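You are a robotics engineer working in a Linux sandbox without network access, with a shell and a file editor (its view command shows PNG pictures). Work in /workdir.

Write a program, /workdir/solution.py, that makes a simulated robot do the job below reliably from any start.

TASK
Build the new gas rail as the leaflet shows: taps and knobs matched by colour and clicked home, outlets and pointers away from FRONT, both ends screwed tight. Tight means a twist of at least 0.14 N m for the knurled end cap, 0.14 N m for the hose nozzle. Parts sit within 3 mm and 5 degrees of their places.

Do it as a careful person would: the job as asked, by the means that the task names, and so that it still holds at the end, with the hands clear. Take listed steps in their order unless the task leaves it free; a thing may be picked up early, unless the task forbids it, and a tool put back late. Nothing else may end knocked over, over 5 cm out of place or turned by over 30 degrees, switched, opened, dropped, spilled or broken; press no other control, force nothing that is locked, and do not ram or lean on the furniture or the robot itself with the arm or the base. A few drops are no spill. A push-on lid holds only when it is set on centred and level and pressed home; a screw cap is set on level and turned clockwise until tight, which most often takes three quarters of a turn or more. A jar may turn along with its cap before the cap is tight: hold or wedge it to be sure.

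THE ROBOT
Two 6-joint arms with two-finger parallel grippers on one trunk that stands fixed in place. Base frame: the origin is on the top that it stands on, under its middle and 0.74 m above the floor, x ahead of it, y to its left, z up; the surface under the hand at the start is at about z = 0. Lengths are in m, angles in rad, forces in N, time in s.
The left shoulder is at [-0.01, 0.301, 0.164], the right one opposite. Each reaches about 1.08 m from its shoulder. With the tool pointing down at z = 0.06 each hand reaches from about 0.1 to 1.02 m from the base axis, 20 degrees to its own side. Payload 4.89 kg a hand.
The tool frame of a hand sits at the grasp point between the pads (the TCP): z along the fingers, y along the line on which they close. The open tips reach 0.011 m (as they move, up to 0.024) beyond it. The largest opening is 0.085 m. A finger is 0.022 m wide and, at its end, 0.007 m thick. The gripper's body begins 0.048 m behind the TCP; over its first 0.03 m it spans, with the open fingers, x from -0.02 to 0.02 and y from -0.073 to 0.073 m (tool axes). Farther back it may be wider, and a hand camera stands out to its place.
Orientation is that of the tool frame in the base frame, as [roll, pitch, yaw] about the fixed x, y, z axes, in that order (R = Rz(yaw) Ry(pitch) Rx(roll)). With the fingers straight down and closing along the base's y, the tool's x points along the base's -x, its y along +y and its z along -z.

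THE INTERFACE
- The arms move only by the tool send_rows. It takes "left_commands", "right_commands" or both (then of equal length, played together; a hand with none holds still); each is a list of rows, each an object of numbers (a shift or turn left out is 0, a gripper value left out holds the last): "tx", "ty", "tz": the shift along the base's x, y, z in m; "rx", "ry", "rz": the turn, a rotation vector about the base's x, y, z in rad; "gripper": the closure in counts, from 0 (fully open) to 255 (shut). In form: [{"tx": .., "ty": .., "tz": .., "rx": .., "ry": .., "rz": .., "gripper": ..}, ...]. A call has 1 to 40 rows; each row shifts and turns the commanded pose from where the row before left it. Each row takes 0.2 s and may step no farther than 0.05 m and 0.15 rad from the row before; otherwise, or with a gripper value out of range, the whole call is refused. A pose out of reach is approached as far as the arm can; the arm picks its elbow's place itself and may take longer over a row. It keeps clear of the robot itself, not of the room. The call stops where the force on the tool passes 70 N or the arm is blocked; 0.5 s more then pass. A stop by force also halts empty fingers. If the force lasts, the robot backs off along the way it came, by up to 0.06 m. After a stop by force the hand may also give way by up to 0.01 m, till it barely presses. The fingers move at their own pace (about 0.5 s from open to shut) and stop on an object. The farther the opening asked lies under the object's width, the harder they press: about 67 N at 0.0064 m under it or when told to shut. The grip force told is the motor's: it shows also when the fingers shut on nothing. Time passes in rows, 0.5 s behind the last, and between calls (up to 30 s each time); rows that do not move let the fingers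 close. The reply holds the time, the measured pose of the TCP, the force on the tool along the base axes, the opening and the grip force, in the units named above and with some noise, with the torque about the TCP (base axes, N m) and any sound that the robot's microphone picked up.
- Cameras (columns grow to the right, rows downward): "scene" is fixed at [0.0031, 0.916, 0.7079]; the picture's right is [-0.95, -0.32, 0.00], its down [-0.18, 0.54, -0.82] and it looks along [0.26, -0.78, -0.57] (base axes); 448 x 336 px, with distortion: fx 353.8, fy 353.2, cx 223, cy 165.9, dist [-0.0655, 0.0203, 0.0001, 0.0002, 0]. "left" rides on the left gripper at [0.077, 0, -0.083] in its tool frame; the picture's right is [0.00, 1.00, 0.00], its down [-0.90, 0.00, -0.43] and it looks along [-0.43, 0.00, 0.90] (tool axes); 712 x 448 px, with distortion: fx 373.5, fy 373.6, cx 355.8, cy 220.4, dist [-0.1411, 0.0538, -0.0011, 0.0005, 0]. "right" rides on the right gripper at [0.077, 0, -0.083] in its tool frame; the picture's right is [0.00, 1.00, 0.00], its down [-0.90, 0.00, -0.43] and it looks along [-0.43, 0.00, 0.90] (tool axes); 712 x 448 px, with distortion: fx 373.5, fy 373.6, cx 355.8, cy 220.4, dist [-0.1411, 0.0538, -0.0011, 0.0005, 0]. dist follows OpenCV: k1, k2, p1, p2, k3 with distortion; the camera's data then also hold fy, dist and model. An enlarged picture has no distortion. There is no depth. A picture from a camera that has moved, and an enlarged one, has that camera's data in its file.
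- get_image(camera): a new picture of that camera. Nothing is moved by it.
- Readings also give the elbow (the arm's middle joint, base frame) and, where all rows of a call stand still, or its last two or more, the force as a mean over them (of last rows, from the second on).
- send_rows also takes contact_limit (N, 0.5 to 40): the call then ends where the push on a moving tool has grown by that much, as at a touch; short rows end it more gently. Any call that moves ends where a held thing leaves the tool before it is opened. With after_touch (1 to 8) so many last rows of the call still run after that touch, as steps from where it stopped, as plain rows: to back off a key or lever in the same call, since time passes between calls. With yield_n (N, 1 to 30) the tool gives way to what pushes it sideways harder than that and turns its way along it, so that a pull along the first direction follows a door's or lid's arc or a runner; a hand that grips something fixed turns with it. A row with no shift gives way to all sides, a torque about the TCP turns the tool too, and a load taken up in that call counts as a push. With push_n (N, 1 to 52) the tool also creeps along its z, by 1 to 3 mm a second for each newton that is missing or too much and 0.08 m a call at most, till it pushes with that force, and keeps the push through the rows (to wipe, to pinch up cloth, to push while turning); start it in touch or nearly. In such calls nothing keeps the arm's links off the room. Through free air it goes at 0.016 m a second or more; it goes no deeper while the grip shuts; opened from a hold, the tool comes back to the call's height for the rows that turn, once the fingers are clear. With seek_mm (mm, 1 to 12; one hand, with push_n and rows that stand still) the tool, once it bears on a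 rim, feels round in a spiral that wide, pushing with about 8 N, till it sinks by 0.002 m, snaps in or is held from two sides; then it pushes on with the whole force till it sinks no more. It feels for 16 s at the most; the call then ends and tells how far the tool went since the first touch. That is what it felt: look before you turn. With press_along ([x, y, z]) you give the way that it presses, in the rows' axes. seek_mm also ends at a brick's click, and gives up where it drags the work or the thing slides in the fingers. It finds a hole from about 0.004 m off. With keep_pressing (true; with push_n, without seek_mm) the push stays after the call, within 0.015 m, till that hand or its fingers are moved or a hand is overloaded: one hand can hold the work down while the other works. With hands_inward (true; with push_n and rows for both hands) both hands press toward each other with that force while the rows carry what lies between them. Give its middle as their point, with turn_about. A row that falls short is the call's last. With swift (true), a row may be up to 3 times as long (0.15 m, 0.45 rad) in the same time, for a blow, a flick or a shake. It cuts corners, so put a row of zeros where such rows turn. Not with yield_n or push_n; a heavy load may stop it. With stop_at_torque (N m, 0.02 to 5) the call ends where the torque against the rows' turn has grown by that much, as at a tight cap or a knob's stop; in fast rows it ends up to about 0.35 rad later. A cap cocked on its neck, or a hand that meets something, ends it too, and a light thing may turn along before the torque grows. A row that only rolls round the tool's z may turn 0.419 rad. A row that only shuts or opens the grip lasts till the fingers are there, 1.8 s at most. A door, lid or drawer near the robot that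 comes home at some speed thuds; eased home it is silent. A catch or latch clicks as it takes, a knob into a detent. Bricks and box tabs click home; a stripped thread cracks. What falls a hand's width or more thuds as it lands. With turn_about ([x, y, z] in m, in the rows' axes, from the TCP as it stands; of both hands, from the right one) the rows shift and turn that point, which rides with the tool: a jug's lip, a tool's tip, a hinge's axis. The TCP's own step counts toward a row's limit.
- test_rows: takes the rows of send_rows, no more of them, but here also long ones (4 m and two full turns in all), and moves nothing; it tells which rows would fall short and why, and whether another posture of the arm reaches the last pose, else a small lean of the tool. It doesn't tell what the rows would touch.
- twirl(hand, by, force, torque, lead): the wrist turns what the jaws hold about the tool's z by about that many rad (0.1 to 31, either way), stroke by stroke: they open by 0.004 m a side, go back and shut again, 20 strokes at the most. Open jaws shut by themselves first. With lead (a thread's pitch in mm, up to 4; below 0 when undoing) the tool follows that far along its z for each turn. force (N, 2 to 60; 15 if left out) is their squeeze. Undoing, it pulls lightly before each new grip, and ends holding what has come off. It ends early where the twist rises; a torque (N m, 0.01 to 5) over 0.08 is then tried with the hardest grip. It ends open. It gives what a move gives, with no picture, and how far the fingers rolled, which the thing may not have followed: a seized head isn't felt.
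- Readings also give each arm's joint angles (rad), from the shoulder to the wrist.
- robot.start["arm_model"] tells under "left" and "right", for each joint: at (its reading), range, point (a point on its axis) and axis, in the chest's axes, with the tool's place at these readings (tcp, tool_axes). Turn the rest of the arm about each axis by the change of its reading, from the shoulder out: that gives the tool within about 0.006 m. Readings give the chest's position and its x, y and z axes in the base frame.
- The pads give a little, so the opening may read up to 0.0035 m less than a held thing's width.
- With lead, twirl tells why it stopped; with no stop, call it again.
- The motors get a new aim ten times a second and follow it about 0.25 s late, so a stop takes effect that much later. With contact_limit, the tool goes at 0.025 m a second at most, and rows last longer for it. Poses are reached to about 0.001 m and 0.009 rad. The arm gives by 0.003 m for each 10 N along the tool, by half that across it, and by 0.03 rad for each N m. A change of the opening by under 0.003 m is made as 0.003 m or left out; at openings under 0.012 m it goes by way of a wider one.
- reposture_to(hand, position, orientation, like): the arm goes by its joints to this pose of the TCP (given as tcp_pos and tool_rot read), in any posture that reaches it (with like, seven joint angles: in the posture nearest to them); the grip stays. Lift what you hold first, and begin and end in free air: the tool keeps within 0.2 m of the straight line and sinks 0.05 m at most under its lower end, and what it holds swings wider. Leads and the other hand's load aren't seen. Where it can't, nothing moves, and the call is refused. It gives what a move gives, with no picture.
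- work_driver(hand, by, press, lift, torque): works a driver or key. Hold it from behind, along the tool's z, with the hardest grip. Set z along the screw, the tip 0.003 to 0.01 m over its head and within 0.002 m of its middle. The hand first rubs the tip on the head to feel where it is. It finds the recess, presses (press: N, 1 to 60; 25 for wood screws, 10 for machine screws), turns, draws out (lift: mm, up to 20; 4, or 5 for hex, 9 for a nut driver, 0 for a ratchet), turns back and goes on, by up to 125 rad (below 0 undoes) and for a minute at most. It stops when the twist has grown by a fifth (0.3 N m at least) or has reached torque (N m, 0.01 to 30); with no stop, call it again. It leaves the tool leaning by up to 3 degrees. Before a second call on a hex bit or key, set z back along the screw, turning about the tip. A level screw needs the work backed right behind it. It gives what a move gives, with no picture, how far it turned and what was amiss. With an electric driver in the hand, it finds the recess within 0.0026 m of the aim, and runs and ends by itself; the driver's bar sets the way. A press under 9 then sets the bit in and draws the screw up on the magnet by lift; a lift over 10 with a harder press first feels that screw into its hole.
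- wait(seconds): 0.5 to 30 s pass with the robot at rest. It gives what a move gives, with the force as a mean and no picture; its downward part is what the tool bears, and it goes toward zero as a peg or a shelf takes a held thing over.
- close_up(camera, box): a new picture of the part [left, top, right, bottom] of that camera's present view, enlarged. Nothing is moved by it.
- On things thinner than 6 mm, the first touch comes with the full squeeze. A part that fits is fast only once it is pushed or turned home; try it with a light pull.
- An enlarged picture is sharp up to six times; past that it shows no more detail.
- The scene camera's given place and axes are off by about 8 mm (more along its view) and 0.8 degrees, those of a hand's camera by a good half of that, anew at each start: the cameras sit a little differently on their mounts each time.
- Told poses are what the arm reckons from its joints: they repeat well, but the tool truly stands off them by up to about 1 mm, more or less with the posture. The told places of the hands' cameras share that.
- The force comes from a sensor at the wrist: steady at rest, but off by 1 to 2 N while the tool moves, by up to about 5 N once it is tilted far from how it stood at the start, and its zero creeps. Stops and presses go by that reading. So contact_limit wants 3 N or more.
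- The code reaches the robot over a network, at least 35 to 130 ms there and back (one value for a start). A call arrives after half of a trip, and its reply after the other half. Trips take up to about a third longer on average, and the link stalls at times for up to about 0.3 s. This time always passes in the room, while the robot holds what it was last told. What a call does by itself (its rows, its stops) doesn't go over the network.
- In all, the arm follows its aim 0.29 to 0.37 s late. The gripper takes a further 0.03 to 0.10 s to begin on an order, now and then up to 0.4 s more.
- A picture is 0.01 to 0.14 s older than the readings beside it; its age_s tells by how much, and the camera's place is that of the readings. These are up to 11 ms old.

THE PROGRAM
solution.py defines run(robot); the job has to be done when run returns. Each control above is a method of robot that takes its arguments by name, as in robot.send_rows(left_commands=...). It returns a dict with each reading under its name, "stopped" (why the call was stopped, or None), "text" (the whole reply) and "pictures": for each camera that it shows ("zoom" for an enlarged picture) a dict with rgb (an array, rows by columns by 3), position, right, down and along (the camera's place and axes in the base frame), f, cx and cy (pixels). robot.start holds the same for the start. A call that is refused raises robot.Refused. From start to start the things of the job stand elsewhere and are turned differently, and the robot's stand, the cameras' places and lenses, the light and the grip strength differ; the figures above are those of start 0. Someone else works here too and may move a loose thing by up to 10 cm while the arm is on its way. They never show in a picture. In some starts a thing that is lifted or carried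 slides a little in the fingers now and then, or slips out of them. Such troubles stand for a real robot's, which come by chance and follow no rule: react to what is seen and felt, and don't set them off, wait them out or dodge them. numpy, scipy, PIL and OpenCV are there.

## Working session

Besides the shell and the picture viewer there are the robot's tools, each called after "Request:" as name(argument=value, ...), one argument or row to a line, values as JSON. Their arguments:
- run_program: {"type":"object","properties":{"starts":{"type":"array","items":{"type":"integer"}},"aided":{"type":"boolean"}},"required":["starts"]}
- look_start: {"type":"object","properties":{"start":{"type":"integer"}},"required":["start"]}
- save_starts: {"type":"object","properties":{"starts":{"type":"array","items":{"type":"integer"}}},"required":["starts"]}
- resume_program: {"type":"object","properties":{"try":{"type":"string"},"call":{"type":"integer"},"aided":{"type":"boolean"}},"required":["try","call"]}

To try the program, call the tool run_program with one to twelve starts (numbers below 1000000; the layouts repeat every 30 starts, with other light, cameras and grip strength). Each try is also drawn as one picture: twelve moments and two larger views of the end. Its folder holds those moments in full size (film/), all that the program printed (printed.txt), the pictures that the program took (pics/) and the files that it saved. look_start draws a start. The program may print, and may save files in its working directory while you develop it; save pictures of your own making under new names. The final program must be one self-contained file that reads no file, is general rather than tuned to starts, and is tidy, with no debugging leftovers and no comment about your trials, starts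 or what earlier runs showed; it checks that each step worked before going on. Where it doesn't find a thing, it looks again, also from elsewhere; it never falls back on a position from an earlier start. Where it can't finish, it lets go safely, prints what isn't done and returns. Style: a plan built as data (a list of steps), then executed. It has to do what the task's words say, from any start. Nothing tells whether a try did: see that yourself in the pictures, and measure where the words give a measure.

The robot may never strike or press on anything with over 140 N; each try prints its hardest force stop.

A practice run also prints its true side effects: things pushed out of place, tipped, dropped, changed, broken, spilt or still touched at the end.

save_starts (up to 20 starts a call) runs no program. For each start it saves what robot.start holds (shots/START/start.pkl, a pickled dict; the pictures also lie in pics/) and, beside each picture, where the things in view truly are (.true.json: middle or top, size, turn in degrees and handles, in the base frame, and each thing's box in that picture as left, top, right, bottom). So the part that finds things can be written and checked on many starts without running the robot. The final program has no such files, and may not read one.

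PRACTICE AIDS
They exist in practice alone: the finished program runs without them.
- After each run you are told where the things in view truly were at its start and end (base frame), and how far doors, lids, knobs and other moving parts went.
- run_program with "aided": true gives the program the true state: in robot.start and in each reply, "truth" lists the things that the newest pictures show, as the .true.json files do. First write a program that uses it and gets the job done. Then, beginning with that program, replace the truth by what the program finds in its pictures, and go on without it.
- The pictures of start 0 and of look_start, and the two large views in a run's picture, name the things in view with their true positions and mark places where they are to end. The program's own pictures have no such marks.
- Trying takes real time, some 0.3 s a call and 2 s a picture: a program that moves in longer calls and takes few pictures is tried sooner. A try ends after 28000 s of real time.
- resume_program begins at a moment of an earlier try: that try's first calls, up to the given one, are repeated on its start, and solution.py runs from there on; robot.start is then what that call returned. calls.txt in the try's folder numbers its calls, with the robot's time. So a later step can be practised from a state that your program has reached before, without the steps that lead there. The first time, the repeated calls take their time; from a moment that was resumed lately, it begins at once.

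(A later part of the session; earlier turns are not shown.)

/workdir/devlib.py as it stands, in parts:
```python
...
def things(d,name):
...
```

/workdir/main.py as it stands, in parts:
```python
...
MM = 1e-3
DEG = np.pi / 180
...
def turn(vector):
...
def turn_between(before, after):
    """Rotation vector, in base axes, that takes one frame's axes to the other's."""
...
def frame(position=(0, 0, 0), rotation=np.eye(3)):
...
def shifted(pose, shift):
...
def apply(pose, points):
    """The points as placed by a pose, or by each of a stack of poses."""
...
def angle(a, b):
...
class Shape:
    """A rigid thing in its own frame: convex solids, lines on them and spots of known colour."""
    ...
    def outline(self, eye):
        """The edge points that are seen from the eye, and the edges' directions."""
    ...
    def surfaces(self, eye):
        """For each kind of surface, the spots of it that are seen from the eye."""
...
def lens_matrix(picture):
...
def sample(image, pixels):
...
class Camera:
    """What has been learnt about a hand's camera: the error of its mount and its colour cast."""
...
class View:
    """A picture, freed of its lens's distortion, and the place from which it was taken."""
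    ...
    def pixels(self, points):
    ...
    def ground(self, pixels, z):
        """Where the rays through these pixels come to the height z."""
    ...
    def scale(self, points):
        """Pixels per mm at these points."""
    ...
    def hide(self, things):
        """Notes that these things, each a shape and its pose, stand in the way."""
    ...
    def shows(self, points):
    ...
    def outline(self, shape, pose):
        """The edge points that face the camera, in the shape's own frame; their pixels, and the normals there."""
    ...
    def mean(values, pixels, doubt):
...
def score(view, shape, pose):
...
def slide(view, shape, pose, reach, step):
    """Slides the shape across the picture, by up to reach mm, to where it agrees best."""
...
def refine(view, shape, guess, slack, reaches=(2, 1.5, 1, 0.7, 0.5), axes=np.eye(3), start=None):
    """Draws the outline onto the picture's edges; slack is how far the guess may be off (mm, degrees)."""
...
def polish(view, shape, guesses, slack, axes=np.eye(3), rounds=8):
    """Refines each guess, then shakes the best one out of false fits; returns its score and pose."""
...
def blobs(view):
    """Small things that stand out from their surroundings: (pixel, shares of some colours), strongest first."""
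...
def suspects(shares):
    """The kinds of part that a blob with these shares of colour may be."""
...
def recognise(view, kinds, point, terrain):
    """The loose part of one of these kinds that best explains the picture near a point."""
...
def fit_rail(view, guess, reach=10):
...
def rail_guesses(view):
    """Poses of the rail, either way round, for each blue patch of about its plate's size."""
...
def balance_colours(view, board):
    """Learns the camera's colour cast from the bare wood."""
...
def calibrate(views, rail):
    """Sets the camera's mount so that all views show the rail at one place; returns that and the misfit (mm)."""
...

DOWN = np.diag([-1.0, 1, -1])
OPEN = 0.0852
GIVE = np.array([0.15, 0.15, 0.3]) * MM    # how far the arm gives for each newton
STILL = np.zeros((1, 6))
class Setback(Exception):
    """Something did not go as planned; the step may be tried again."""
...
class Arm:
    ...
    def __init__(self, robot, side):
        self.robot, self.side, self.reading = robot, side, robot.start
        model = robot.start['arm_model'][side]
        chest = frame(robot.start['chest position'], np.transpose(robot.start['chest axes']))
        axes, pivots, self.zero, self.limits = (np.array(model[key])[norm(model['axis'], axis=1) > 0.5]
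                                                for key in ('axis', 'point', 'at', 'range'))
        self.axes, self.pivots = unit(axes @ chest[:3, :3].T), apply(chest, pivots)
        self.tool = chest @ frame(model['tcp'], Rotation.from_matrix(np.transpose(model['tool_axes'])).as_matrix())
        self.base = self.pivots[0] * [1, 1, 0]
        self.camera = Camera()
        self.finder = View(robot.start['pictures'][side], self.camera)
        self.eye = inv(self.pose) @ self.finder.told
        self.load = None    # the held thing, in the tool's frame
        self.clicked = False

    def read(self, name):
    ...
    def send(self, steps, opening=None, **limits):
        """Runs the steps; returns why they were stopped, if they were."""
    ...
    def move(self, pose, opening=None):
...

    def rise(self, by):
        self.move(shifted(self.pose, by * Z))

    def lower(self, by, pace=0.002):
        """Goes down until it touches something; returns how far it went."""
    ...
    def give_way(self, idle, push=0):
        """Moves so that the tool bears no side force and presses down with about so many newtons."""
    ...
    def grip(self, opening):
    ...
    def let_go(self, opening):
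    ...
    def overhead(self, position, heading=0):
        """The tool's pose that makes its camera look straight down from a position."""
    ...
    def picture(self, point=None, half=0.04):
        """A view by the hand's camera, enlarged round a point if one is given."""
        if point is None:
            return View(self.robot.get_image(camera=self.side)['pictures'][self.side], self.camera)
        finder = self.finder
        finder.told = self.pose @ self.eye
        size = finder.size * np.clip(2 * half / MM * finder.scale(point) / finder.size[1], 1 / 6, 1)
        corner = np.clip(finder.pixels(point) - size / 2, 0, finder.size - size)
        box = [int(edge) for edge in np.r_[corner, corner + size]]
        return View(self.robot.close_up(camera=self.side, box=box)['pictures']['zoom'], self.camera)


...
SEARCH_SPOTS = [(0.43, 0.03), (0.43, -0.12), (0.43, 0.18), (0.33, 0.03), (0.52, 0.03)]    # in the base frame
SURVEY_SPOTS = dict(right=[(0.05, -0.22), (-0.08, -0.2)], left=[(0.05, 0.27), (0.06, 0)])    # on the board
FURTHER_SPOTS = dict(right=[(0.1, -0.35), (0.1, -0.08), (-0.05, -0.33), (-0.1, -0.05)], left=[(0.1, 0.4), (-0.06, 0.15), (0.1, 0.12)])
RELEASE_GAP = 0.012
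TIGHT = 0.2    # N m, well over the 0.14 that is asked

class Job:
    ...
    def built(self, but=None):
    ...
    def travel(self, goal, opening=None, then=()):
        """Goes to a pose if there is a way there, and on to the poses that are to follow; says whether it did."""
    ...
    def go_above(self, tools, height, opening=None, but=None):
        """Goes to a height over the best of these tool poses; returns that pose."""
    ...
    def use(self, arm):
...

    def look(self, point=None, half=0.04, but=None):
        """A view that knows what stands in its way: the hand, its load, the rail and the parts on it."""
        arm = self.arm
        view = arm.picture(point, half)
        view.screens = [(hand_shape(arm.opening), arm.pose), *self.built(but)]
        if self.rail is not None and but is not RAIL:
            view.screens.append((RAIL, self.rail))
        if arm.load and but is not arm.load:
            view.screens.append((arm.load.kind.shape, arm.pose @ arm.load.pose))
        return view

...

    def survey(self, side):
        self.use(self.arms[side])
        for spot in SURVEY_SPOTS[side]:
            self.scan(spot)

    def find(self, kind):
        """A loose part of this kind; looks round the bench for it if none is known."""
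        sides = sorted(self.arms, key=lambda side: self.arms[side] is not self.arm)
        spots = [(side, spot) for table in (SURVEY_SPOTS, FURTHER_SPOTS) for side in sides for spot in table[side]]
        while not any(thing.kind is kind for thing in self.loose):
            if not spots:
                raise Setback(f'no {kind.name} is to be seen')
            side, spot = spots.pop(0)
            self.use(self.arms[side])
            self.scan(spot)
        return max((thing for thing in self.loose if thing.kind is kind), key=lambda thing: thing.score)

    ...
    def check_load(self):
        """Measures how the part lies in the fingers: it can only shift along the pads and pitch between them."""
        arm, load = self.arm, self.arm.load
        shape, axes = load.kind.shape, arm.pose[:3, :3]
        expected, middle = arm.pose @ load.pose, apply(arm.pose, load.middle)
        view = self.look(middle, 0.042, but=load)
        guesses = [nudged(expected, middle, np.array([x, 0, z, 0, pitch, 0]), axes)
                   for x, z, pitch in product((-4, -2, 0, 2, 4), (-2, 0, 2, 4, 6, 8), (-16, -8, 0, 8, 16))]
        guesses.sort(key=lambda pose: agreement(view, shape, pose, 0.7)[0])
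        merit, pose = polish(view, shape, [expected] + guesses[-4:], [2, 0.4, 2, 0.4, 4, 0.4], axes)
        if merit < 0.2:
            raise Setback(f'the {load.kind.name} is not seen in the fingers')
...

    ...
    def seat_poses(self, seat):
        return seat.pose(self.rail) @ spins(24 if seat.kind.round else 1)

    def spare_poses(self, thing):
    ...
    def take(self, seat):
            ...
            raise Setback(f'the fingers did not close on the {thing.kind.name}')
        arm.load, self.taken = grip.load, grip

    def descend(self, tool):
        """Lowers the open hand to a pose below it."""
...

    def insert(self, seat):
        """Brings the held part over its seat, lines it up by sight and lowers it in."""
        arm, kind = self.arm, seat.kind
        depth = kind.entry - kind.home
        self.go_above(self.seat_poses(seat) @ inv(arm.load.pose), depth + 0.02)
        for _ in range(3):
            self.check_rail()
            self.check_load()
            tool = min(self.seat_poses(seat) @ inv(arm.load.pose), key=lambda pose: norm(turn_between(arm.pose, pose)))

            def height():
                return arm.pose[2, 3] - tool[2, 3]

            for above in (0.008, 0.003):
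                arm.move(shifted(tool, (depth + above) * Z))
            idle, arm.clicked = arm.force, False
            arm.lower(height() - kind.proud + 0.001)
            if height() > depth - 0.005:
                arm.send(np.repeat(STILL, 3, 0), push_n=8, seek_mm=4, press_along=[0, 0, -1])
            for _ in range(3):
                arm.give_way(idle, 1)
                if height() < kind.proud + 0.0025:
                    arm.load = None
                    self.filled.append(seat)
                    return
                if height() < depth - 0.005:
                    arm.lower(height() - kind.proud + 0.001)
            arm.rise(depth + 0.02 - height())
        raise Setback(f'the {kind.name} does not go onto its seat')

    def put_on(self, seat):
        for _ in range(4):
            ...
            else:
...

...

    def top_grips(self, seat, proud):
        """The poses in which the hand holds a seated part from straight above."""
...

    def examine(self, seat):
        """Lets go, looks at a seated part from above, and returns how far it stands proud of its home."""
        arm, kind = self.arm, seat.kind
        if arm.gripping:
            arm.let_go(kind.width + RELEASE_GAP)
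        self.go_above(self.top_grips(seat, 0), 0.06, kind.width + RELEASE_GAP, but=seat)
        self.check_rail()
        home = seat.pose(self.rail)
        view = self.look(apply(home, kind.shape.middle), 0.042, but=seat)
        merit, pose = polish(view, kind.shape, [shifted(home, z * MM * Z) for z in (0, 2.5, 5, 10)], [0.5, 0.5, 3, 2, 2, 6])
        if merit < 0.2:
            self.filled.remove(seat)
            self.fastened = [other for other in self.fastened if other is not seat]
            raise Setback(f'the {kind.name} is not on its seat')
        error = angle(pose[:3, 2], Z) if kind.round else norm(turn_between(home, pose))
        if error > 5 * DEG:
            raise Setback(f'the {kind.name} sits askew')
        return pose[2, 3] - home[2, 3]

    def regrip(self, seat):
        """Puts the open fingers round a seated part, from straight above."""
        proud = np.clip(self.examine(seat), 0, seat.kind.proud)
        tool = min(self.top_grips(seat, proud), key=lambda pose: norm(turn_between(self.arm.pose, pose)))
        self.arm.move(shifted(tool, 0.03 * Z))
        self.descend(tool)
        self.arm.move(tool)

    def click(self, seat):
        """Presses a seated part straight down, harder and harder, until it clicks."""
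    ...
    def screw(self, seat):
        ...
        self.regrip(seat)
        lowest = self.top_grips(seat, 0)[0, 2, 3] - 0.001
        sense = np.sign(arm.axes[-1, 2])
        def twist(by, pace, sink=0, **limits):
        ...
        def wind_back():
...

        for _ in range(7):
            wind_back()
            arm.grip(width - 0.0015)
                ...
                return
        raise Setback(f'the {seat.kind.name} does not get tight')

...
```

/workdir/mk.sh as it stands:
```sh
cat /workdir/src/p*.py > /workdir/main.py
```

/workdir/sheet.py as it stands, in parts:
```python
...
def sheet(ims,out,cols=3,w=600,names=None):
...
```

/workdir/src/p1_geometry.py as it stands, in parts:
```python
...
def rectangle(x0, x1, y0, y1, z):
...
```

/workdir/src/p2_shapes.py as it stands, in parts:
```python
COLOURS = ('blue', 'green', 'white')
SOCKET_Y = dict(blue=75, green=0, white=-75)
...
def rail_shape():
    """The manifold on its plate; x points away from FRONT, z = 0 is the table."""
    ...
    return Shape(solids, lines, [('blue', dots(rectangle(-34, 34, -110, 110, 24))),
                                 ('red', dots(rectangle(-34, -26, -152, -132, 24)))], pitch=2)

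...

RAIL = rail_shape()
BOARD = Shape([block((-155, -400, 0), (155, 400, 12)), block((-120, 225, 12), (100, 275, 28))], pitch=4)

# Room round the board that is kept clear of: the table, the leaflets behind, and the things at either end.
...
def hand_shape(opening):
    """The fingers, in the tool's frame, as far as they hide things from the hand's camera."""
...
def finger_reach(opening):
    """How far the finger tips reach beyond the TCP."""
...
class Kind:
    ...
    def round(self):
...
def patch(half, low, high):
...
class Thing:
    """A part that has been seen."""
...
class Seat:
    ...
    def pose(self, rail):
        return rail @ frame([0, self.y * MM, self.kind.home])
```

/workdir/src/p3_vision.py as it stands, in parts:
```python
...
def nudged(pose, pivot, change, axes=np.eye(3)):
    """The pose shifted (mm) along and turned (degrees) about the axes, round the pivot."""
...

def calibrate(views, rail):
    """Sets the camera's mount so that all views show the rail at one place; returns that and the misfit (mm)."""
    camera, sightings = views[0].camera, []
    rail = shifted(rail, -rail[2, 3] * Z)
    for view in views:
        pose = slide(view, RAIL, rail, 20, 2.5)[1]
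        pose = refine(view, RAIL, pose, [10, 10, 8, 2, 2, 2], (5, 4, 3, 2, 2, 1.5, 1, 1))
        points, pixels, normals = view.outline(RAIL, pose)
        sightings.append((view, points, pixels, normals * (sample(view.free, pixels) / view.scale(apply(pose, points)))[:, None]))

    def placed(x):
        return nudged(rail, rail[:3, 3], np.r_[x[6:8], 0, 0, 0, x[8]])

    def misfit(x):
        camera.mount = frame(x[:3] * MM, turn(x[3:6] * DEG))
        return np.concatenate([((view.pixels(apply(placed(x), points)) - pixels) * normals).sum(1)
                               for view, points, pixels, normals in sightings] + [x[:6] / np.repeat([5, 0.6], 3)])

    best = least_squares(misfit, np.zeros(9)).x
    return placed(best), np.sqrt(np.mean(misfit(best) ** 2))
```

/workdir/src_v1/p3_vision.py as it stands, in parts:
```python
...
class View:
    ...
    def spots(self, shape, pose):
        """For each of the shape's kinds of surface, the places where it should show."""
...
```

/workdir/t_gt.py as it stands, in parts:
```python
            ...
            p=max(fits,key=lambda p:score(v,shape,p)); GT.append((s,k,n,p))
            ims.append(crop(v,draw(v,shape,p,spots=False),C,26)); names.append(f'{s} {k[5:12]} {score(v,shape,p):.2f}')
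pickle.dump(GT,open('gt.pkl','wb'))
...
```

```bash
cd /workdir && python - <<'E'
p='src/p4_arms.py'; s=open(p).read()
s=s.replace('''        self.camera = Camera()
        self.finder = View(robot.start['pictures'][side], self.camera)
        self.eye = inv(self.pose) @ self.finder.told
''','''        self.camera = Camera()
        self.eye = inv(self.pose) @ View(robot.start['pictures'][side], self.camera).told
''')
a=s.index("        finder = self.finder"); b=s.index("        return View(self.robot.close_up")
s=s[:a]+'''        plain, seen = self.robot.start['pictures'][self.side], apply(inv(self.pose @ self.eye @ self.camera.mount), point)
        pixel = cv2.projectPoints(seen[None], np.zeros(3), np.zeros(3), lens_matrix(plain), np.array(plain['dist']))[0].ravel()
        whole = np.array(plain['rgb'].shape[1::-1])
        size = whole * np.clip(2 * half * plain['f'] / seen[2] / whole[1], 1 / 6, 1)
        corner = np.clip(pixel - size / 2, 0, whole - size)
        box = [int(edge) for edge in np.r_[corner, corner + size]]
'''+s[b:]
s=s.replace('''    def rise(self, by):''','''    def home_in(self, pose):
        """Goes to a pose, and makes up for the joints' sticking."""
        for _ in range(3):
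            self.move(pose)
            if norm(self.pose[:2, 3] - pose[:2, 3]) < 0.4 * MM:
                return

    def rise(self, by):''')
open(p,'w').write(s)

p='src/p2_shapes.py'; s=open(p).read()
s=s.replace("RAIL = rail_shape()\n","RAIL = rail_shape()\nMANIFOLD = Shape(RAIL.solids[1:])\n")
open(p,'w').write(s)

p='src/p6_job.py'; s=open(p).read()
s=s.replace("left=[(0.05, 0.27), (0.06, 0)])","left=[(0.05, 0.1), (0.05, 0.37)])")
s=s.replace("left=[(0.1, 0.4), (-0.06, 0.15), (0.1, 0.12)])","left=[(0.1, 0.25), (-0.06, 0.15), (0.1, 0)])")
s=s.replace("TIGHT = 0.2    # N m, well over the 0.14 that is asked","TIGHT = 0.18    # N m, with a margin over the 0.14 that is asked")
a=s.index("    def look(self"); b=s.index("    def survey(self")
s=s[:a]+'''    def look(self, point=None, half=0.04, behind=()):
        """A view that leaves out what lies behind the fingers and behind some other things."""
        arm = self.arm
        return arm.picture(point, half).hide([(hand_shape(arm.opening), arm.pose), *behind])

    def look_at_rail(self):
        arm = self.arm
        load = [(arm.load.kind.shape, arm.pose @ arm.load.pose)] if arm.load else []
        return self.look(behind=self.built() + load)

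    def look_at_bench(self, point=None):
        return self.look(point, 0.05, [(MANIFOLD, self.rail), *self.built()])

    def find_rail(self):
        for x, y in SEARCH_SPOTS:
            if self.travel(self.arm.overhead(np.array([x, y, 0.47])), None if self.arm.load else OPEN):
                view = self.look_at_rail()
                merit, pose = max((fit_rail(view, guess, 20) for guess in rail_guesses(view)), key=itemgetter(0), default=(0, None))
                if merit > 0.35:
                    self.rail = pose
                    return view
        raise Setback('the rail is not to be seen')

    def set_up(self, side):
        """Finds the rail and the board, and calibrates this hand's camera on them."""
        arm = self.use(self.arms[side])
        views = [self.find_rail()]
        self.board = self.rail
        for heading, y in ((70, 0.06), (0, 0), (-70, -0.06)):
            if self.travel(self.rail @ frame([0, y, 0.22], turn(heading * DEG * Z) @ DOWN)):
                views.append(self.look_at_rail())
        self.rail, misfit = calibrate(views, self.rail)
        if len(views) < 4 or misfit > 1:
            arm.camera.mount = frame()
            raise Setback(f'the {side} camera could not be calibrated')
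        view = views[0].hide([(RAIL, self.rail)])
        self.board = refine(view, BOARD, slide(view, BOARD, self.rail, 20, 2.5)[1], [9, 9, .1, .1, .1, 2], (5, 4, 3, 2, 2))
        balance_colours(view, self.board)

    def check_rail(self):
        """Measures the rail anew from where the hand is, as it stands loose; says whether it was seen."""
        merit, pose = fit_rail(self.look_at_rail(), self.rail)
        if merit > 0.35:
            self.rail = pose
        return merit > 0.35

    def hover(self, seat, tools, height, opening=None):
        """Goes over a seat, wherever the rail may have got to; the tool's poses are given in the seat's frame."""
        self.go_above(seat.pose(self.rail) @ tools, height, opening, but=seat)
        if not self.check_rail():
            self.find_rail()
            self.go_above(seat.pose(self.rail) @ tools, height, opening, but=seat)
            self.check_rail()

    def terrain(self, points):
        """The height of the surface under each point."""
        heights = np.zeros(len(points))
        for pose, solid in ((self.board, BOARD.solids[0]), (self.board, BOARD.solids[1]), (self.rail, RAIL.solids[0])):
            heights[(abs(apply(inv(pose), points) - solid.mean(0)) < np.ptp(solid, axis=0) / 2)[:, :2].all(1)] = solid[:, 2].max()
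        return heights

    def identify(self, point, kinds):
        """Takes a close look at a point; notes and returns the part that lies there, if any."""
        thing = recognise(self.look_at_bench(point), kinds, point, self.terrain)
        if thing is None or thing.score < 0.22:
            return None
        twins = [other for other in self.loose if norm(other.middle - thing.middle) < 0.02]
        if any(other.score > thing.score for other in twins):
            return None
        self.loose = [other for other in self.loose if other not in twins] + [thing]
        return thing

    def scan(self, spot):
        """Looks down from over a spot of the board, and brings the list of loose parts up to date."""
        if not self.travel(self.arm.overhead(apply(self.board, np.r_[spot, 0.42])), OPEN):
            return
        view = self.look_at_bench()
        found = blobs(view)

        def at(thing, pixel):
            return norm(view.pixels(thing.middle) - pixel) < 25 * view.scale(thing.middle)

        self.loose = [thing for thing in self.loose if not view.shows(thing.middle) or any(at(thing, pixel) for pixel, _ in found)]
        for pixel, shares in found:
            point = view.ground(pixel, 0.022)
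            x, y, _ = apply(inv(self.board), point)
            on_bench = x < 0.175 and -0.41 < y < 0.475 and point[0] > 0.02
            near = view.shows(point) and angle(view.pose[:3, 3] - point, Z) < 35 * DEG
            if on_bench and near and suspects(shares) and not any(at(thing, pixel) and thing.score > 0.4 for thing in self.loose):
                self.identify(point, suspects(shares))

'''+s[b:]
s=s.replace('''            side, spot = spots.pop(0)
''','''            for thing in self.loose:
                thing.score *= 0.5 if thing.kind.family == kind.family else 1
            side, spot = spots.pop(0)
''')
s=s.replace("view = self.look(middle, 0.042, but=load)","view = self.look(middle, 0.042)")
s=s.replace('''        arm.load, self.taken = grip.load, grip
''','''        miss = (grip.tool[:3, 3] - arm.pose[:3, 3]) @ arm.pose[:3, :3] * [1, 0, 1]
        arm.load, self.taken = Thing(thing.kind, shifted(grip.load.pose, miss)), grip
''')
s=s.replace('''        return seat.pose(self.rail) @ spins(24 if seat.kind.round else 1)
''','''        return seat.pose(self.rail) @ seat.spins
''')
a=s.index("    def insert(self"); b=s.index("    def put_on(self")
s=s[:a]+'''    def insert(self, seat):
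        """Brings the held part over its seat, lines it up by sight and lowers it in."""
        arm, kind = self.arm, seat.kind
        depth = kind.entry - kind.home
        for _ in range(3):
            self.hover(seat, seat.spins @ inv(arm.load.pose), depth + 0.02)
            self.check_load()
            tool = min(self.seat_poses(seat) @ inv(arm.load.pose), key=lambda pose: norm(turn_between(arm.pose, pose)))

            def height():
                return arm.pose[2, 3] - tool[2, 3]

            arm.move(shifted(tool, (depth + 0.009) * Z))
            arm.home_in(shifted(tool, (depth + 0.004) * Z))
            idle, arm.clicked = arm.force, False
            arm.lower(height() - kind.proud + 0.003)
            inside = max(depth, height()) - 0.005
            if height() > inside:
                arm.send(np.repeat(STILL, 3, 0), push_n=8, seek_mm=4, press_along=[0, 0, -1])
            if height() < inside:
                for _ in range(3):
                    arm.give_way(idle, 1)
                    if height() > kind.proud + 0.0025:
                        arm.lower(height() - kind.proud)
                arm.load = None
                self.filled.append(seat)
                return
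            arm.rise(depth + 0.02 - height())
        raise Setback(f'the {kind.name} does not go onto its seat')

'''+s[b:]
a=s.index("    def top_grips(self"); b=s.index("    def click(self")
s=s[:a]+'''    def examine(self, seat):
        """Lets go, looks at a seated part from above, and returns how far it stands proud of its home."""
        arm, kind = self.arm, seat.kind
        if arm.gripping:
            arm.let_go(kind.width + RELEASE_GAP)
        self.hover(seat, seat.top_grips, 0.06, kind.width + RELEASE_GAP)
        home = seat.pose(self.rail)
        view = self.look(apply(home, kind.shape.middle), 0.042)
        merit, pose = polish(view, kind.shape, [shifted(home, z * MM * Z) for z in (0, 2.5, 5, 10)], [0.5, 0.5, 3, 2, 2, 6])
        if merit < 0.2:
            self.filled.remove(seat)
            self.fastened = [other for other in self.fastened if other is not seat]
            raise Setback(f'the {kind.name} is not on its seat')
        error = angle(pose[:3, 2], Z) if kind.round else norm(turn_between(home, pose))
        if error > 5 * DEG:
            raise Setback(f'the {kind.name} sits askew')
        return pose[2, 3] - home[2, 3]

    def regrip(self, seat):
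        """Puts the open fingers round a seated part, from straight above."""
        proud = np.clip(self.examine(seat), 0, seat.kind.proud)
        tools = shifted(seat.pose(self.rail), proud * Z) @ seat.top_grips
        tool = min(tools, key=lambda pose: norm(turn_between(self.arm.pose, pose)))
        self.arm.move(shifted(tool, 0.03 * Z))
        self.descend(tool)
        self.arm.home_in(tool)

'''+s[b:]
s=s.replace("lowest = self.top_grips(seat, 0)[0, 2, 3] - 0.001","lowest = (seat.pose(self.rail) @ seat.top_grips)[0, 2, 3] - 0.001")
a=s.index("        for _ in range(7):\n            wind_back()"); b=s.index("        raise Setback(f'the {seat.kind.name} does not get tight')")
s=s[:a]+'''        for stroke in range(7):
            wind_back()
            arm.grip(width - 0.002)
            resists = twist(-5.6, 0.41, np.clip(arm.pose[2, 3] - lowest, 0, 0.0012), stop_at_torque=0.1)
            if resists or stroke > 2:
                if sense * arm.roll < -1.5:
                    wind_back()
                idle = arm.read('ft_torque')[2] * (not arm.gripping)
                arm.grip(0)
                twist(-1.2, 0.1, stop_at_torque=1.35 * TIGHT)
                if abs(arm.read('ft_torque')[2]) > TIGHT:
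                    self.fastened.append(seat)
                    return
'''.replace("                idle = arm.read('ft_torque')[2] * (not arm.gripping)\n","")+s[b:]
open(p,'w').write(s)

p='src/p2_shapes.py'; s=open(p).read()
s=s.replace('''        return rail @ frame([0, self.y * MM, self.kind.home])
''','''        return rail @ frame([0, self.y * MM, self.kind.home])

    @property
    def spins(self):
        return spins(24 if self.kind.round else 1)

    @property
    def top_grips(self):
        """The poses, in the seat's frame, in which a hand holds the part from straight above."""
        height = self.kind.patch[:, 2].min() + finger_reach(self.kind.width) + 0.0025
        return spins(24 if self.kind.round else 2) @ frame(height * Z, DOWN)
''')
s=s.replace("COLOURS = ('blue'","DOWN = np.diag([-1.0, 1, -1])    # the tool's axes when it points straight down\nCOLOURS = ('blue'")
open(p,'w').write(s)
p='src/p4_arms.py'; s=open(p).read()
s=s.replace("DOWN = np.diag([-1.0, 1, -1])\n",""); open(p,'w').write(s)
E
sh mk.sh
cat > dv.py <<'E'
import os; os.environ['OMP_NUM_THREADS']='1'; os.environ['OPENBLAS_NUM_THREADS']='1'
from main import *
import main
cv2.setNumThreads(1)
from data import load
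from sheet import sheet
import pickle,time,json,sys,glob
np.set_printoptions(precision=1,suppress=True,linewidth=170)
def draw(v,shape,pose,im=None,col=(255,0,255),spots=False):
    if im is None: im=np.ascontiguousarray(v.rgb[...,::-1]).copy()
    px=v.outline(shape,pose)[1]
    for u in px[sample(v.free,px)>0]: cv2.circle(im,tuple((u*16).round().astype(int)),14,col,-1,cv2.LINE_AA,4)
    if spots:
        for n,us in shape.surfaces(apply(inv(pose),v.pose[:3,3])):
            for u in v.pixels(apply(pose,us)): cv2.circle(im,tuple((u*16).round().astype(int)),14,(255,255,0),-1,cv2.LINE_AA,4)
    return im
def crop(v,im,X,mm=45):
    c=v.pixels(X); h=int(mm*v.scale(X)); w=int(h*712/448)
    return cv2.getRectSubPix(im,(2*w,2*h),tuple(map(float,c)))
def truth(p,name): return [t for t in p['truth'] if name in t['name']]
def fake(rail,board=None):
    j=object.__new__(Job); j.rail=rail; j.board=rail if board is None else board; return j
def pic(f):
    p=json.load(open(f[:-4]+'.json')); p['rgb']=cv2.imread(f)[...,::-1].copy(); return p
def tool_of(v):
    return v.told@inv(frame([.077,0,-.083],turn(Y*-25.6*DEG)@np.array([[0,-1,0],[1,0,0],[0,0,1.]])))
STARTS=[2,7,13,19,22,24,25,26]
E
cat > t_cal.py <<'E'
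from dv import *
out={}
for s in STARTS:
    z=load(s); M=np.array(truth(z['left_first'],'manifold')[0]['centre']); M[2]=0
    for h in ['left','right']:
        t0=time.time(); cam=Camera(); pose=frame(M+[.003,-.004,0],turn(Z*.01))
        V=[View(z[f'{h}_{k}'],cam) for k in ['first' if h=='left' else 's0','cal0','cal1','cal2']]
        for v in V: v.hide([(hand_shape(OPEN),tool_of(v))])
        pose,mis=calibrate(V,pose)
        sc=[round(float(score(v,RAIL,pose)),2) for v in V]
        balance_colours(V[0].hide([(RAIL,pose)]),pose)
        print(s,h,(pose[:2,3]-M[:2])*1e3,round(turn_between(np.eye(4),pose)[2]/DEG,2),'mount',cam.mount[:3,3]*1e3,turn_between(np.eye(4),cam.mount)/DEG,round(mis,2),sc,cam.tint.round(2).tolist(),round(time.time()-t0,1))
        out[s,h]=(cam.mount,cam.tint,pose)
pickle.dump(out,open('cal.pkl','wb'))
v=View(z['right_cal0'],cam); im=draw(v,RAIL,pose,spots=True); v.hide([(hand_shape(OPEN),tool_of(v))]); im[v.free==0]//=2
v2=View(z['right_cal0_0'],cam)
sheet([im,draw(v2,RAIL,pose,spots=True)],'v/a.png',cols=2,w=712)
E
python t_cal.py
```

```text
2 left [-0.6 -0.5] 0.92 mount [-1.5 -0.1 -1.2] [-0.4  0.7 -0.4] 0.17 [0.55, 0.73, 0.85, 0.8] [-0.01, -0.06, 4.66] 1.3
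2 right [-1.1 -0.3] 0.34 mount [-4.6 -2.3 -0.6] [-0.1  0.1  0.6] 0.19 [0.51, 0.72, 0.84, 0.81] [0.01, -0.04, 4.58] 1.1
7 left [ 2.3 -1.3] -0.1 mount [ 2.9 -0.4 -6.2] [0.2 0.2 0.4] 0.5 [0.47, 0.65, 0.76, 0.73] [0.02, -0.01, 4.62] 1.1
7 right [0.3 0.1] 0.65 mount [-2.5  1.2 -3.5] [-0.3 -0.1 -0.5] 0.81 [0.4, 0.6, 0.78, 0.66] [-0.03, -0.02, 4.64] 1.0
13 left [-0.4  1.4] 0.27 mount [ 1.5 -1.2  3.5] [-0.6  0.2 -0.3] 0.17 [0.41, 0.71, 0.85, 0.78] [-0.06, -0.05, 4.53] 1.1
13 right [0.2 0.6] 0.03 mount [ 4.1  5.4 -4.6] [ 0.1 -0.6 -0.1] 0.56 [0.52, 0.61, 0.59, 0.62] [0.07, 0.03, 4.47] 1.2
19 left [1.1 0.7] 0.2 mount [ 1.3 -2.4 -4.9] [-0.2  0.3 -0. ] 0.19 [0.4, 0.65, 0.72, 0.77] [-0.02, 0.0, 4.66] 1.1
19 right [0.5 0.3] 0.1 mount [0.7 1.6 1.3] [-0.2  0.   0. ] 0.16 [0.54, 0.62, 0.67, 0.64] [-0.01, 0.0, 4.78] 1.1
22 left [-0.8  0.4] 0.28 mount [-3.2  0.8 -1.3] [-0.   0.1 -0.4] 0.27 [0.36, 0.75, 0.86, 0.77] [-0.03, -0.06, 4.68] 1.1
22 right [-1.1  1. ] 0.16 mount [ 3.9 -2.8 -0.6] [-0.4  0.1 -0.2] 0.32 [0.28, 0.75, 0.85, 0.78] [-0.08, -0.1, 4.67] 1.1
24 left [ 1.7 -0.2] -0.03 mount [-1.5 -5.  -0.5] [-0.1 -0.4  0.4] 0.19 [0.27, 0.55, 0.63, 0.61] [-0.01, 0.02, 4.79] 1.0
24 right [ 2.1 -1.9] 0.73 mount [ 1.1  3.1 -3.9] [ 0.3  0.1 -0.6] 1.13 [0.22, 0.55, 0.56, 0.6] [-0.02, 0.01, 4.84] 1.0
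25 left [1.1 1.4] -0.09 mount [ 2.7 -4.9 -2.1] [-0.3 -0.  -0. ] 0.21 [0.41, 0.66, 0.84, 0.71] [-0.03, -0.05, 4.89] 1.1
25 right [ 0.3 -0.6] 0.1 mount [ 1.9 -0.1 -3.4] [-0.3  0.  -0.2] 0.33 [0.44, 0.71, 0.84, 0.74] [-0.01, -0.04, 4.76] 1.1
26 left [-0.5 -1. ] -0.04 mount [ 0.4 -3.7  1.6] [-0.4 -0.1  0.8] 0.24 [0.65, 0.59, 0.63, 0.66] [0.03, 0.01, 4.68] 1.2
26 right [-0.5 -0.2] 0.29 mount [-2.2 -5.8 -3.3] [ 0.   0.4 -0.1] 0.24 [0.43, 0.53, 0.61, 0.63] [0.05, 0.01, 4.74] 1.1
```

View /workdir/v/a.png

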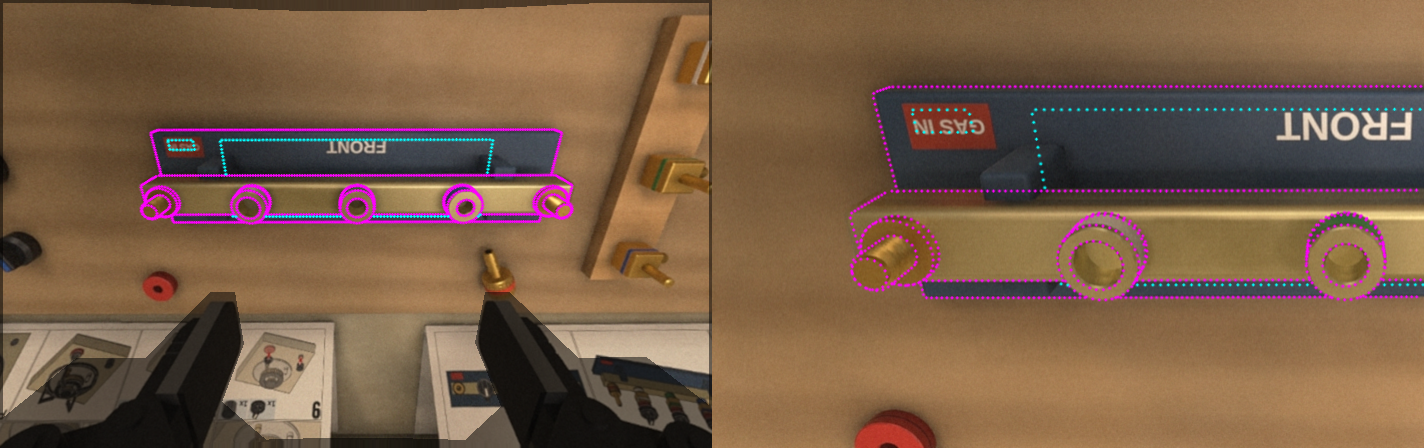

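```bash
cd /workdir && python - <<'E'
p='src/p2_shapes.py'; s=open(p).read()
s=s.replace("rectangle(-34, -26, -152, -132, 24)","rectangle(-34, -22, -153, -126, 24)"); open(p,'w').write(s)
p='src/p3_vision.py'; s=open(p).read()
a=s.index("def calibrate(")
s=s[:a]+'''def calibrate(views, rail):
    """Sets the camera's mount so that all views show the rail at one place; returns that and the misfit (mm)."""
    def placed(x):
        return nudged(shifted(rail, -rail[2, 3] * Z), rail[:3, 3], np.r_[x[6:8], 0, 0, 0, x[8]])

    def misfit(x):
        views[0].camera.mount = frame(x[:3] * MM, turn(x[3:6] * DEG))
        return np.concatenate([((view.pixels(apply(placed(x), points)) - pixels) * normals).sum(1)
                               for view, points, pixels, normals in sightings] + [x[:6] / np.repeat([5, 0.6], 3)])

    best = np.zeros(9)
    for reach, reaches in ((20, (5, 4, 3, 2, 2, 1.5, 1, 1)), (4, (2, 1.5, 1, 1)), (1, (1, 0.7, 0.5))):
        sightings = []
        for view in views:
            pose = slide(view, RAIL, placed(best), reach, reach / 8)[1]
            pose = refine(view, RAIL, pose, np.array([10, 10, 8, 1, 1, 2]) * reach / 20, reaches)
            points, pixels, normals = view.outline(RAIL, pose)
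            weights = sample(view.free, pixels) / view.scale(apply(pose, points))
            sightings.append((view, points, pixels, normals * weights[:, None]))
        best = least_squares(misfit, best).x
        spread = np.sqrt(np.mean(misfit(best) ** 2))
    return placed(best), spread


'''
open(p,'w').write(s)
E
sh mk.sh; python t_cal.py
```

```text
2 left [-0.8 -0.3] 0.77 mount [-1.4  0.2 -1.3] [-0.4  0.7 -0.3] 0.06 [0.76, 0.81, 0.85, 0.84] [-0.01, -0.06, 4.66] 2.1
2 right [-1.1 -0.3] 0.41 mount [-4.3 -2.1 -0.8] [-0.1  0.   0.5] 0.06 [0.68, 0.81, 0.84, 0.83] [0.01, -0.04, 4.58] 1.9
7 left [ 1.2 -2.5] 0.45 mount [ 3.7 -2.9 -7.4] [ 0.   0.1 -0.2] 0.14 [0.57, 0.71, 0.78, 0.79] [0.02, -0.01, 4.62] 1.8
7 right [-0.2 -0.9] 0.32 mount [-3.4  1.7 -7.8] [-0.2  0.1 -0.3] 0.2 [0.48, 0.75, 0.8, 0.79] [-0.03, -0.02, 4.64] 2.1
13 left [-0.4  1.4] 0.12 mount [ 1.  -0.4  3.6] [-0.5  0.3 -0.1] 0.14 [0.5, 0.81, 0.84, 0.85] [-0.06, -0.05, 4.53] 2.1
13 right [-0.2  0.8] -0.16 mount [ 1.2  6.  -5.9] [ 0.2 -0.   0.1] 0.05 [0.56, 0.64, 0.6, 0.64] [0.07, 0.03, 4.46] 2.0
19 left [0.7 0.8] 0.42 mount [ 0.6 -2.7 -5.2] [-0.2  0.5 -0.2] 0.13 [0.48, 0.75, 0.72, 0.8] [-0.02, 0.0, 4.67] 2.0
19 right [0.4 0.2] 0.19 mount [0.6 1.7 1.5] [-0.2  0.1 -0.1] 0.14 [0.51, 0.68, 0.67, 0.72] [-0.01, 0.0, 4.77] 1.8
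22 left [-0.8  0.3] 0.62 mount [-2.8  1.4 -1.2] [ 0.1  0.1 -0.9] 0.11 [0.55, 0.83, 0.86, 0.85] [-0.03, -0.06, 4.68] 1.8
22 right [-1.3  0.7] 0.46 mount [ 4.1 -3.3 -0.7] [-0.5  0.1 -0.7] 0.11 [0.41, 0.81, 0.85, 0.76] [-0.08, -0.1, 4.67] 1.9
24 left [ 1.4 -0.5] -0.21 mount [-1.8 -5.6 -0.9] [-0.1 -0.3  0.6] 0.16 [0.39, 0.58, 0.63, 0.69] [-0.01, 0.02, 4.79] 1.8
24 right [ 0.5 -1.4] 0.33 mount [-1.7  1.6 -8.2] [ 0.4  0.6 -0.2] 0.22 [0.37, 0.64, 0.63, 0.66] [-0.02, 0.01, 4.83] 1.8
25 left [0.8 1.2] -0.68 mount [ 3.  -3.7 -2.5] [ 0.  -0.1  0.5] 0.21 [0.52, 0.8, 0.83, 0.84] [-0.03, -0.05, 4.89] 2.0
25 right [-0.2 -0.6] 0.23 mount [ 1.9 -1.3 -3.7] [-0.4  0.1 -0.5] 0.15 [0.7, 0.81, 0.85, 0.84] [-0.01, -0.04, 4.76] 1.8
26 left [-0.7 -1.1] 0.01 mount [-0.  -3.6  1.4] [-0.4 -0.   0.8] 0.11 [0.73, 0.61, 0.63, 0.71] [0.03, 0.01, 4.67] 1.8
26 right [-0.9  0. ] 0.23 mount [-2.7 -6.  -3.8] [0.1 0.4 0. ] 0.12 [0.58, 0.55, 0.62, 0.67] [0.05, 0.01, 4.74] 1.9
```

```bash
cd /workdir && cat > t_part.py <<'E'
from dv import *
cal=pickle.load(open('cal.pkl','rb'))
FAM={'knurled':'cap','nozzle':'nozzle','switch':'switch','gas tap':'tap','control':'knob'}
CEN=dict(cap=[0,0,11],nozzle=[0,0,24.5],switch=[0,0,5.5],tap=[8,0,18.5],knob=[0,0,13.5])
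rng=np.random.default_rng(0); ims=[];names=[]
for n,fam in FAM.items():
  if len(sys.argv)>1 and fam not in sys.argv[1:]: continue
  for s in STARTS:
    z=load(s)
    for k in z:
        if n in k:
            t0=time.time()
            h=k.split('_')[0]; cam=Camera(); cam.mount,cam.tint,rail=cal[s,h]; v=View(z[k],cam)
            T=min(truth(z[k],n) or [dict(centre=[0,0,0],yaw=0,tilt=0)],key=lambda t:norm(v.pixels(np.array(t['centre']))-[356,224])); C=np.array(T['centre'])
            if not C.any(): continue
            rail=frame(rail[:3,3]); v.hide([(hand_shape(OPEN),tool_of(v)),(MANIFOLD,rail)])
            t=recognise(v,[x for x in KINDS if x.family==fam or 'all' in sys.argv],C+rng.normal(0,.004,3),fake(rail).terrain)
            if t is None: print(s,k,'NONE'); continue
            p=t.pose; c=apply(p,np.array(CEN[t.kind.family])*MM)
            print(s,k.replace('_',' ')[:24].ljust(24),t.kind.name[:10].ljust(10),f'{t.score:.2f} {score(v,t.kind.shape,p):.2f}','err',(c-C)*1e3,'tilt',round(angle(p[:3,2],Z)/DEG),T['tilt'],*(['yaw',round((np.arctan2(p[1,0],p[0,0])/DEG-90-T['yaw']+180)%360-180,1)] if not t.kind.round else []),f'{time.time()-t0:.1f}s')
            ims.append(crop(v,draw(v,t.kind.shape,p),C,30)); names.append(f'{s} {k[5:12]}')
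sheet(ims,'v/a.png',cols=6,w=320,names=names)
E
python t_part.py cap nozzle switch
```

```text
2 left far0 knurled end ca end cap    0.56 0.63 err [1.2 1.3 0. ] tilt 0 0 0.3s
2 left hov1 knurled end ca end cap    0.58 0.58 err [-0.8 -0.2  0. ] tilt 0 0 0.3s
7 left far0 knurled end ca end cap    0.54 0.56 err [ 2.2 -1.3  0. ] tilt 0 0 0.3s
7 left hov1 knurled end ca end cap    0.58 0.60 err [ 1.4 -0.5  0. ] tilt 0 0 0.3s
13 left far0 knurled end ca end cap    0.59 0.60 err [0.9 1.7 0. ] tilt 0 0 0.3s
13 left hov1 knurled end ca end cap    0.62 0.62 err [-0.4  0.6  0. ] tilt 0 0 0.3s
19 left far0 knurled end ca end cap    0.33 0.52 err [0.2 1.7 0.1] tilt 88 87 0.5s
19 left hov1 knurled end ca end cap    0.32 0.44 err [ 0.2 -0.1 -0.1] tilt 89 87 0.7s
22 left far0 knurled end ca end cap    0.53 0.57 err [0.2 0.6 0. ] tilt 0 0 0.6s
22 left hov1 knurled end ca end cap    0.56 0.59 err [-1.3  0.2  0. ] tilt 0 0 0.6s
24 left far0 knurled end ca end cap    0.41 0.53 err [1.5 0.7 0. ] tilt 0 0 0.3s
24 left hov1 knurled end ca end cap    0.57 0.59 err [ 0.9 -0.8  0. ] tilt 0 0 0.6s
25 left far0 knurled end ca end cap    0.29 0.44 err [1.8 0.7 0.1] tilt 88 87 0.7s
25 left hov1 knurled end ca end cap    0.29 0.43 err [ 1.7  0.  -0. ] tilt 91 87 1.3s
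26 left far0 knurled end ca end cap    0.51 0.60 err [-0.  -0.4  0. ] tilt 0 0 0.5s
26 left hov1 knurled end ca end cap    0.58 0.59 err [-0.8 -1.2  0. ] tilt 0 0 0.5s
2 left far1 hose nozzle    hose nozzl 0.11 0.16 err [ 2.2  3.8 -0.9] tilt 91 90 0.6s
2 left hov2 hose nozzle    hose nozzl 0.48 0.50 err [-0.1  0.1 -0.5] tilt 89 90 0.6s
7 left far1 hose nozzle    hose nozzl 0.06 0.13 err [  1.2 -13.2  10.5] tilt 0 90 0.4s
7 left hov2 hose nozzle    hose nozzl 0.42 0.57 err [ 2.5 -1.7 -0.8] tilt 90 90 0.5s
13 left far1 hose nozzle    hose nozzl 0.46 0.55 err [ 0.2  1.7 -0.2] tilt 89 89 0.5s
13 left hov2 hose nozzle    hose nozzl 0.63 0.64 err [-0.3  0.5 -0.6] tilt 90 89 0.5s
19 left far1 hose nozzle    hose nozzl 0.52 0.65 err [ 1.9  2.2 -0.4] tilt 89 90 0.5s
19 left hov2 hose nozzle    hose nozzl 0.55 0.62 err [ 0.9  1.1 -0.6] tilt 89 90 0.5s
22 left far1 hose nozzle    hose nozzl 0.62 0.63 err [ 0.1  1.3 -0.7] tilt 90 90 0.7s
22 left hov2 hose nozzle    hose nozzl 0.53 0.56 err [ 0.2  0.6 -0.8] tilt 90 90 0.5s
24 left far1 hose nozzle    hose nozzl 0.35 0.44 err [ 0.2  0.7 -0.8] tilt 90 90 0.5s
24 left hov2 hose nozzle    hose nozzl 0.62 0.63 err [ 1.5 -1.  -0.7] tilt 90 90 0.5s
25 left_far1_hose nozzle NONE
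25 left hov2 hose nozzle    hose nozzl 0.53 0.59 err [ 1.4  1.6 -0.5] tilt 89 90 0.5s
26 left far1 hose nozzle    hose nozzl 0.43 0.57 err [ 0.1 -1.1 -0.8] tilt 90 90 0.5s
26 left hov2 hose nozzle    hose nozzl 0.58 0.61 err [-0.6 -1.2 -0.5] tilt 89 90 0.5s
2 right hov0 ignition swit ignition s 0.65 0.67 err [-0.9 -0.3 -0.5] tilt 0 0 0.9s
2 right hov1 ignition swit ignition s 0.67 0.81 err [-1.6 -0.1  3.7] tilt 19 0 0.8s
2 right hov2 ignition swit ignition s 0.58 0.75 err [-1.8 -0.5  0.7] tilt 89 90 0.9s
7 right hov0 ignition swit ignition s 0.69 0.69 err [ 0.1 -0.8 -0.5] tilt 0 0 0.9s
7 right hov1 ignition swit ignition s 0.69 0.69 err [-0.3 -0.9 -0.5] tilt 0 0 0.9s
7 right hov2 ignition swit ignition s 0.60 0.77 err [-0.4 -1.5 -1.3] tilt 37 42 1.6s
13 right hov0 ignition swit ignition s 0.68 0.81 err [-0.1  1.3  3.6] tilt 19 0 0.8s
13 right hov1 ignition swit ignition s 0.66 0.81 err [-0.4  1.3  3.7] tilt 19 0 0.9s
13 right hov2 ignition swit ignition s 0.59 0.71 err [-0.7  0.7 -0.5] tilt 0 0 1.0s
19 right hov0 ignition swit ignition s 0.68 0.82 err [0.5 0.2 3.8] tilt 19 0 0.9s
19 right hov1 ignition swit ignition s 0.64 0.81 err [0.6 0.3 3.8] tilt 19 0 0.9s
19 right hov2 ignition swit ignition s 0.66 0.67 err [ 0.8  0.  -0.5] tilt 0 0 0.9s
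22 right hov0 ignition swit ignition s 0.62 0.66 err [-0.7  1.1 -0.5] tilt 0 0 0.9s
22 right hov1 ignition swit ignition s 0.62 0.67 err [-1.3  1.3 -0.5] tilt 0 0 0.9s
22 right hov2 ignition swit ignition s 0.44 0.72 err [-1.   1.4 -1.3] tilt 19 26 0.9s
24 right hov0 ignition swit ignition s 0.68 0.82 err [ 0.5 -1.1  3.7] tilt 19 0 0.8s
24 right hov1 ignition swit ignition s 0.66 0.83 err [ 0.3 -1.7  3.7] tilt 19 0 0.9s
24 right hov2 ignition swit ignition s 0.61 0.83 err [ 0.5 -1.5  3.6] tilt 19 0 0.9s
25 right hov0 ignition swit ignition s 0.65 0.80 err [-0.6  0.7  3.7] tilt 19 0 0.9s
25 right hov1 ignition swit ignition s 0.60 0.64 err [ 0.3  0.4 -0.5] tilt 0 0 0.9s
25 right hov2 ignition swit ignition s 0.68 0.69 err [-0.3 -0.4 -0.5] tilt 0 0 0.9s
26 right hov0 ignition swit ignition s 0.67 0.68 err [-0.8  0.  -0.5] tilt 0 0 0.9s
26 right hov1 ignition swit ignition s 0.61 0.80 err [-1.4 -0.7  3.4] tilt 18 0 1.6s
26 right hov2 ignition swit ignition s 0.43 0.58 err [-1.2 -1.  -1.6] tilt 35 42 1.7s
```

```bash
cd /workdir && cat > t1.py <<'E'
from dv import *
cal=pickle.load(open('cal.pkl','rb'))
ims=[]
for s,k in [(2,'left_far1_hose nozzle'),(7,'left_far1_hose nozzle'),(25,'left_far1_hose nozzle'),(13,'right_hov0_ignition switch'),(24,'right_hov1_ignition switch'),(26,'right_hov2_ignition switch'),(25,'left_hov1_knurled end cap'),(19,'left_hov1_knurled end cap'),(22,'right_hov2_ignition switch')]:
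    z=load(s); h=k.split('_')[0]; cam=Camera(); cam.mount,cam.tint,rail=cal[s,h]; v=View(z[k],cam)
    T=min(truth(z[k],k.split()[-1]),key=lambda t:norm(v.pixels(np.array(t['centre']))-[356,224])); C=np.array(T['centre'])
    v.hide([(hand_shape(OPEN),tool_of(v)),(MANIFOLD,rail)])
    im=v.rgb[...,::-1].copy(); im[v.free==0]//=2
    ims.append(crop(v,im,C,40 if 'far' in k else 22))
sheet(ims,'v/a.png',cols=3,w=520)
E
python t1.py
```

```text
(no output)
```

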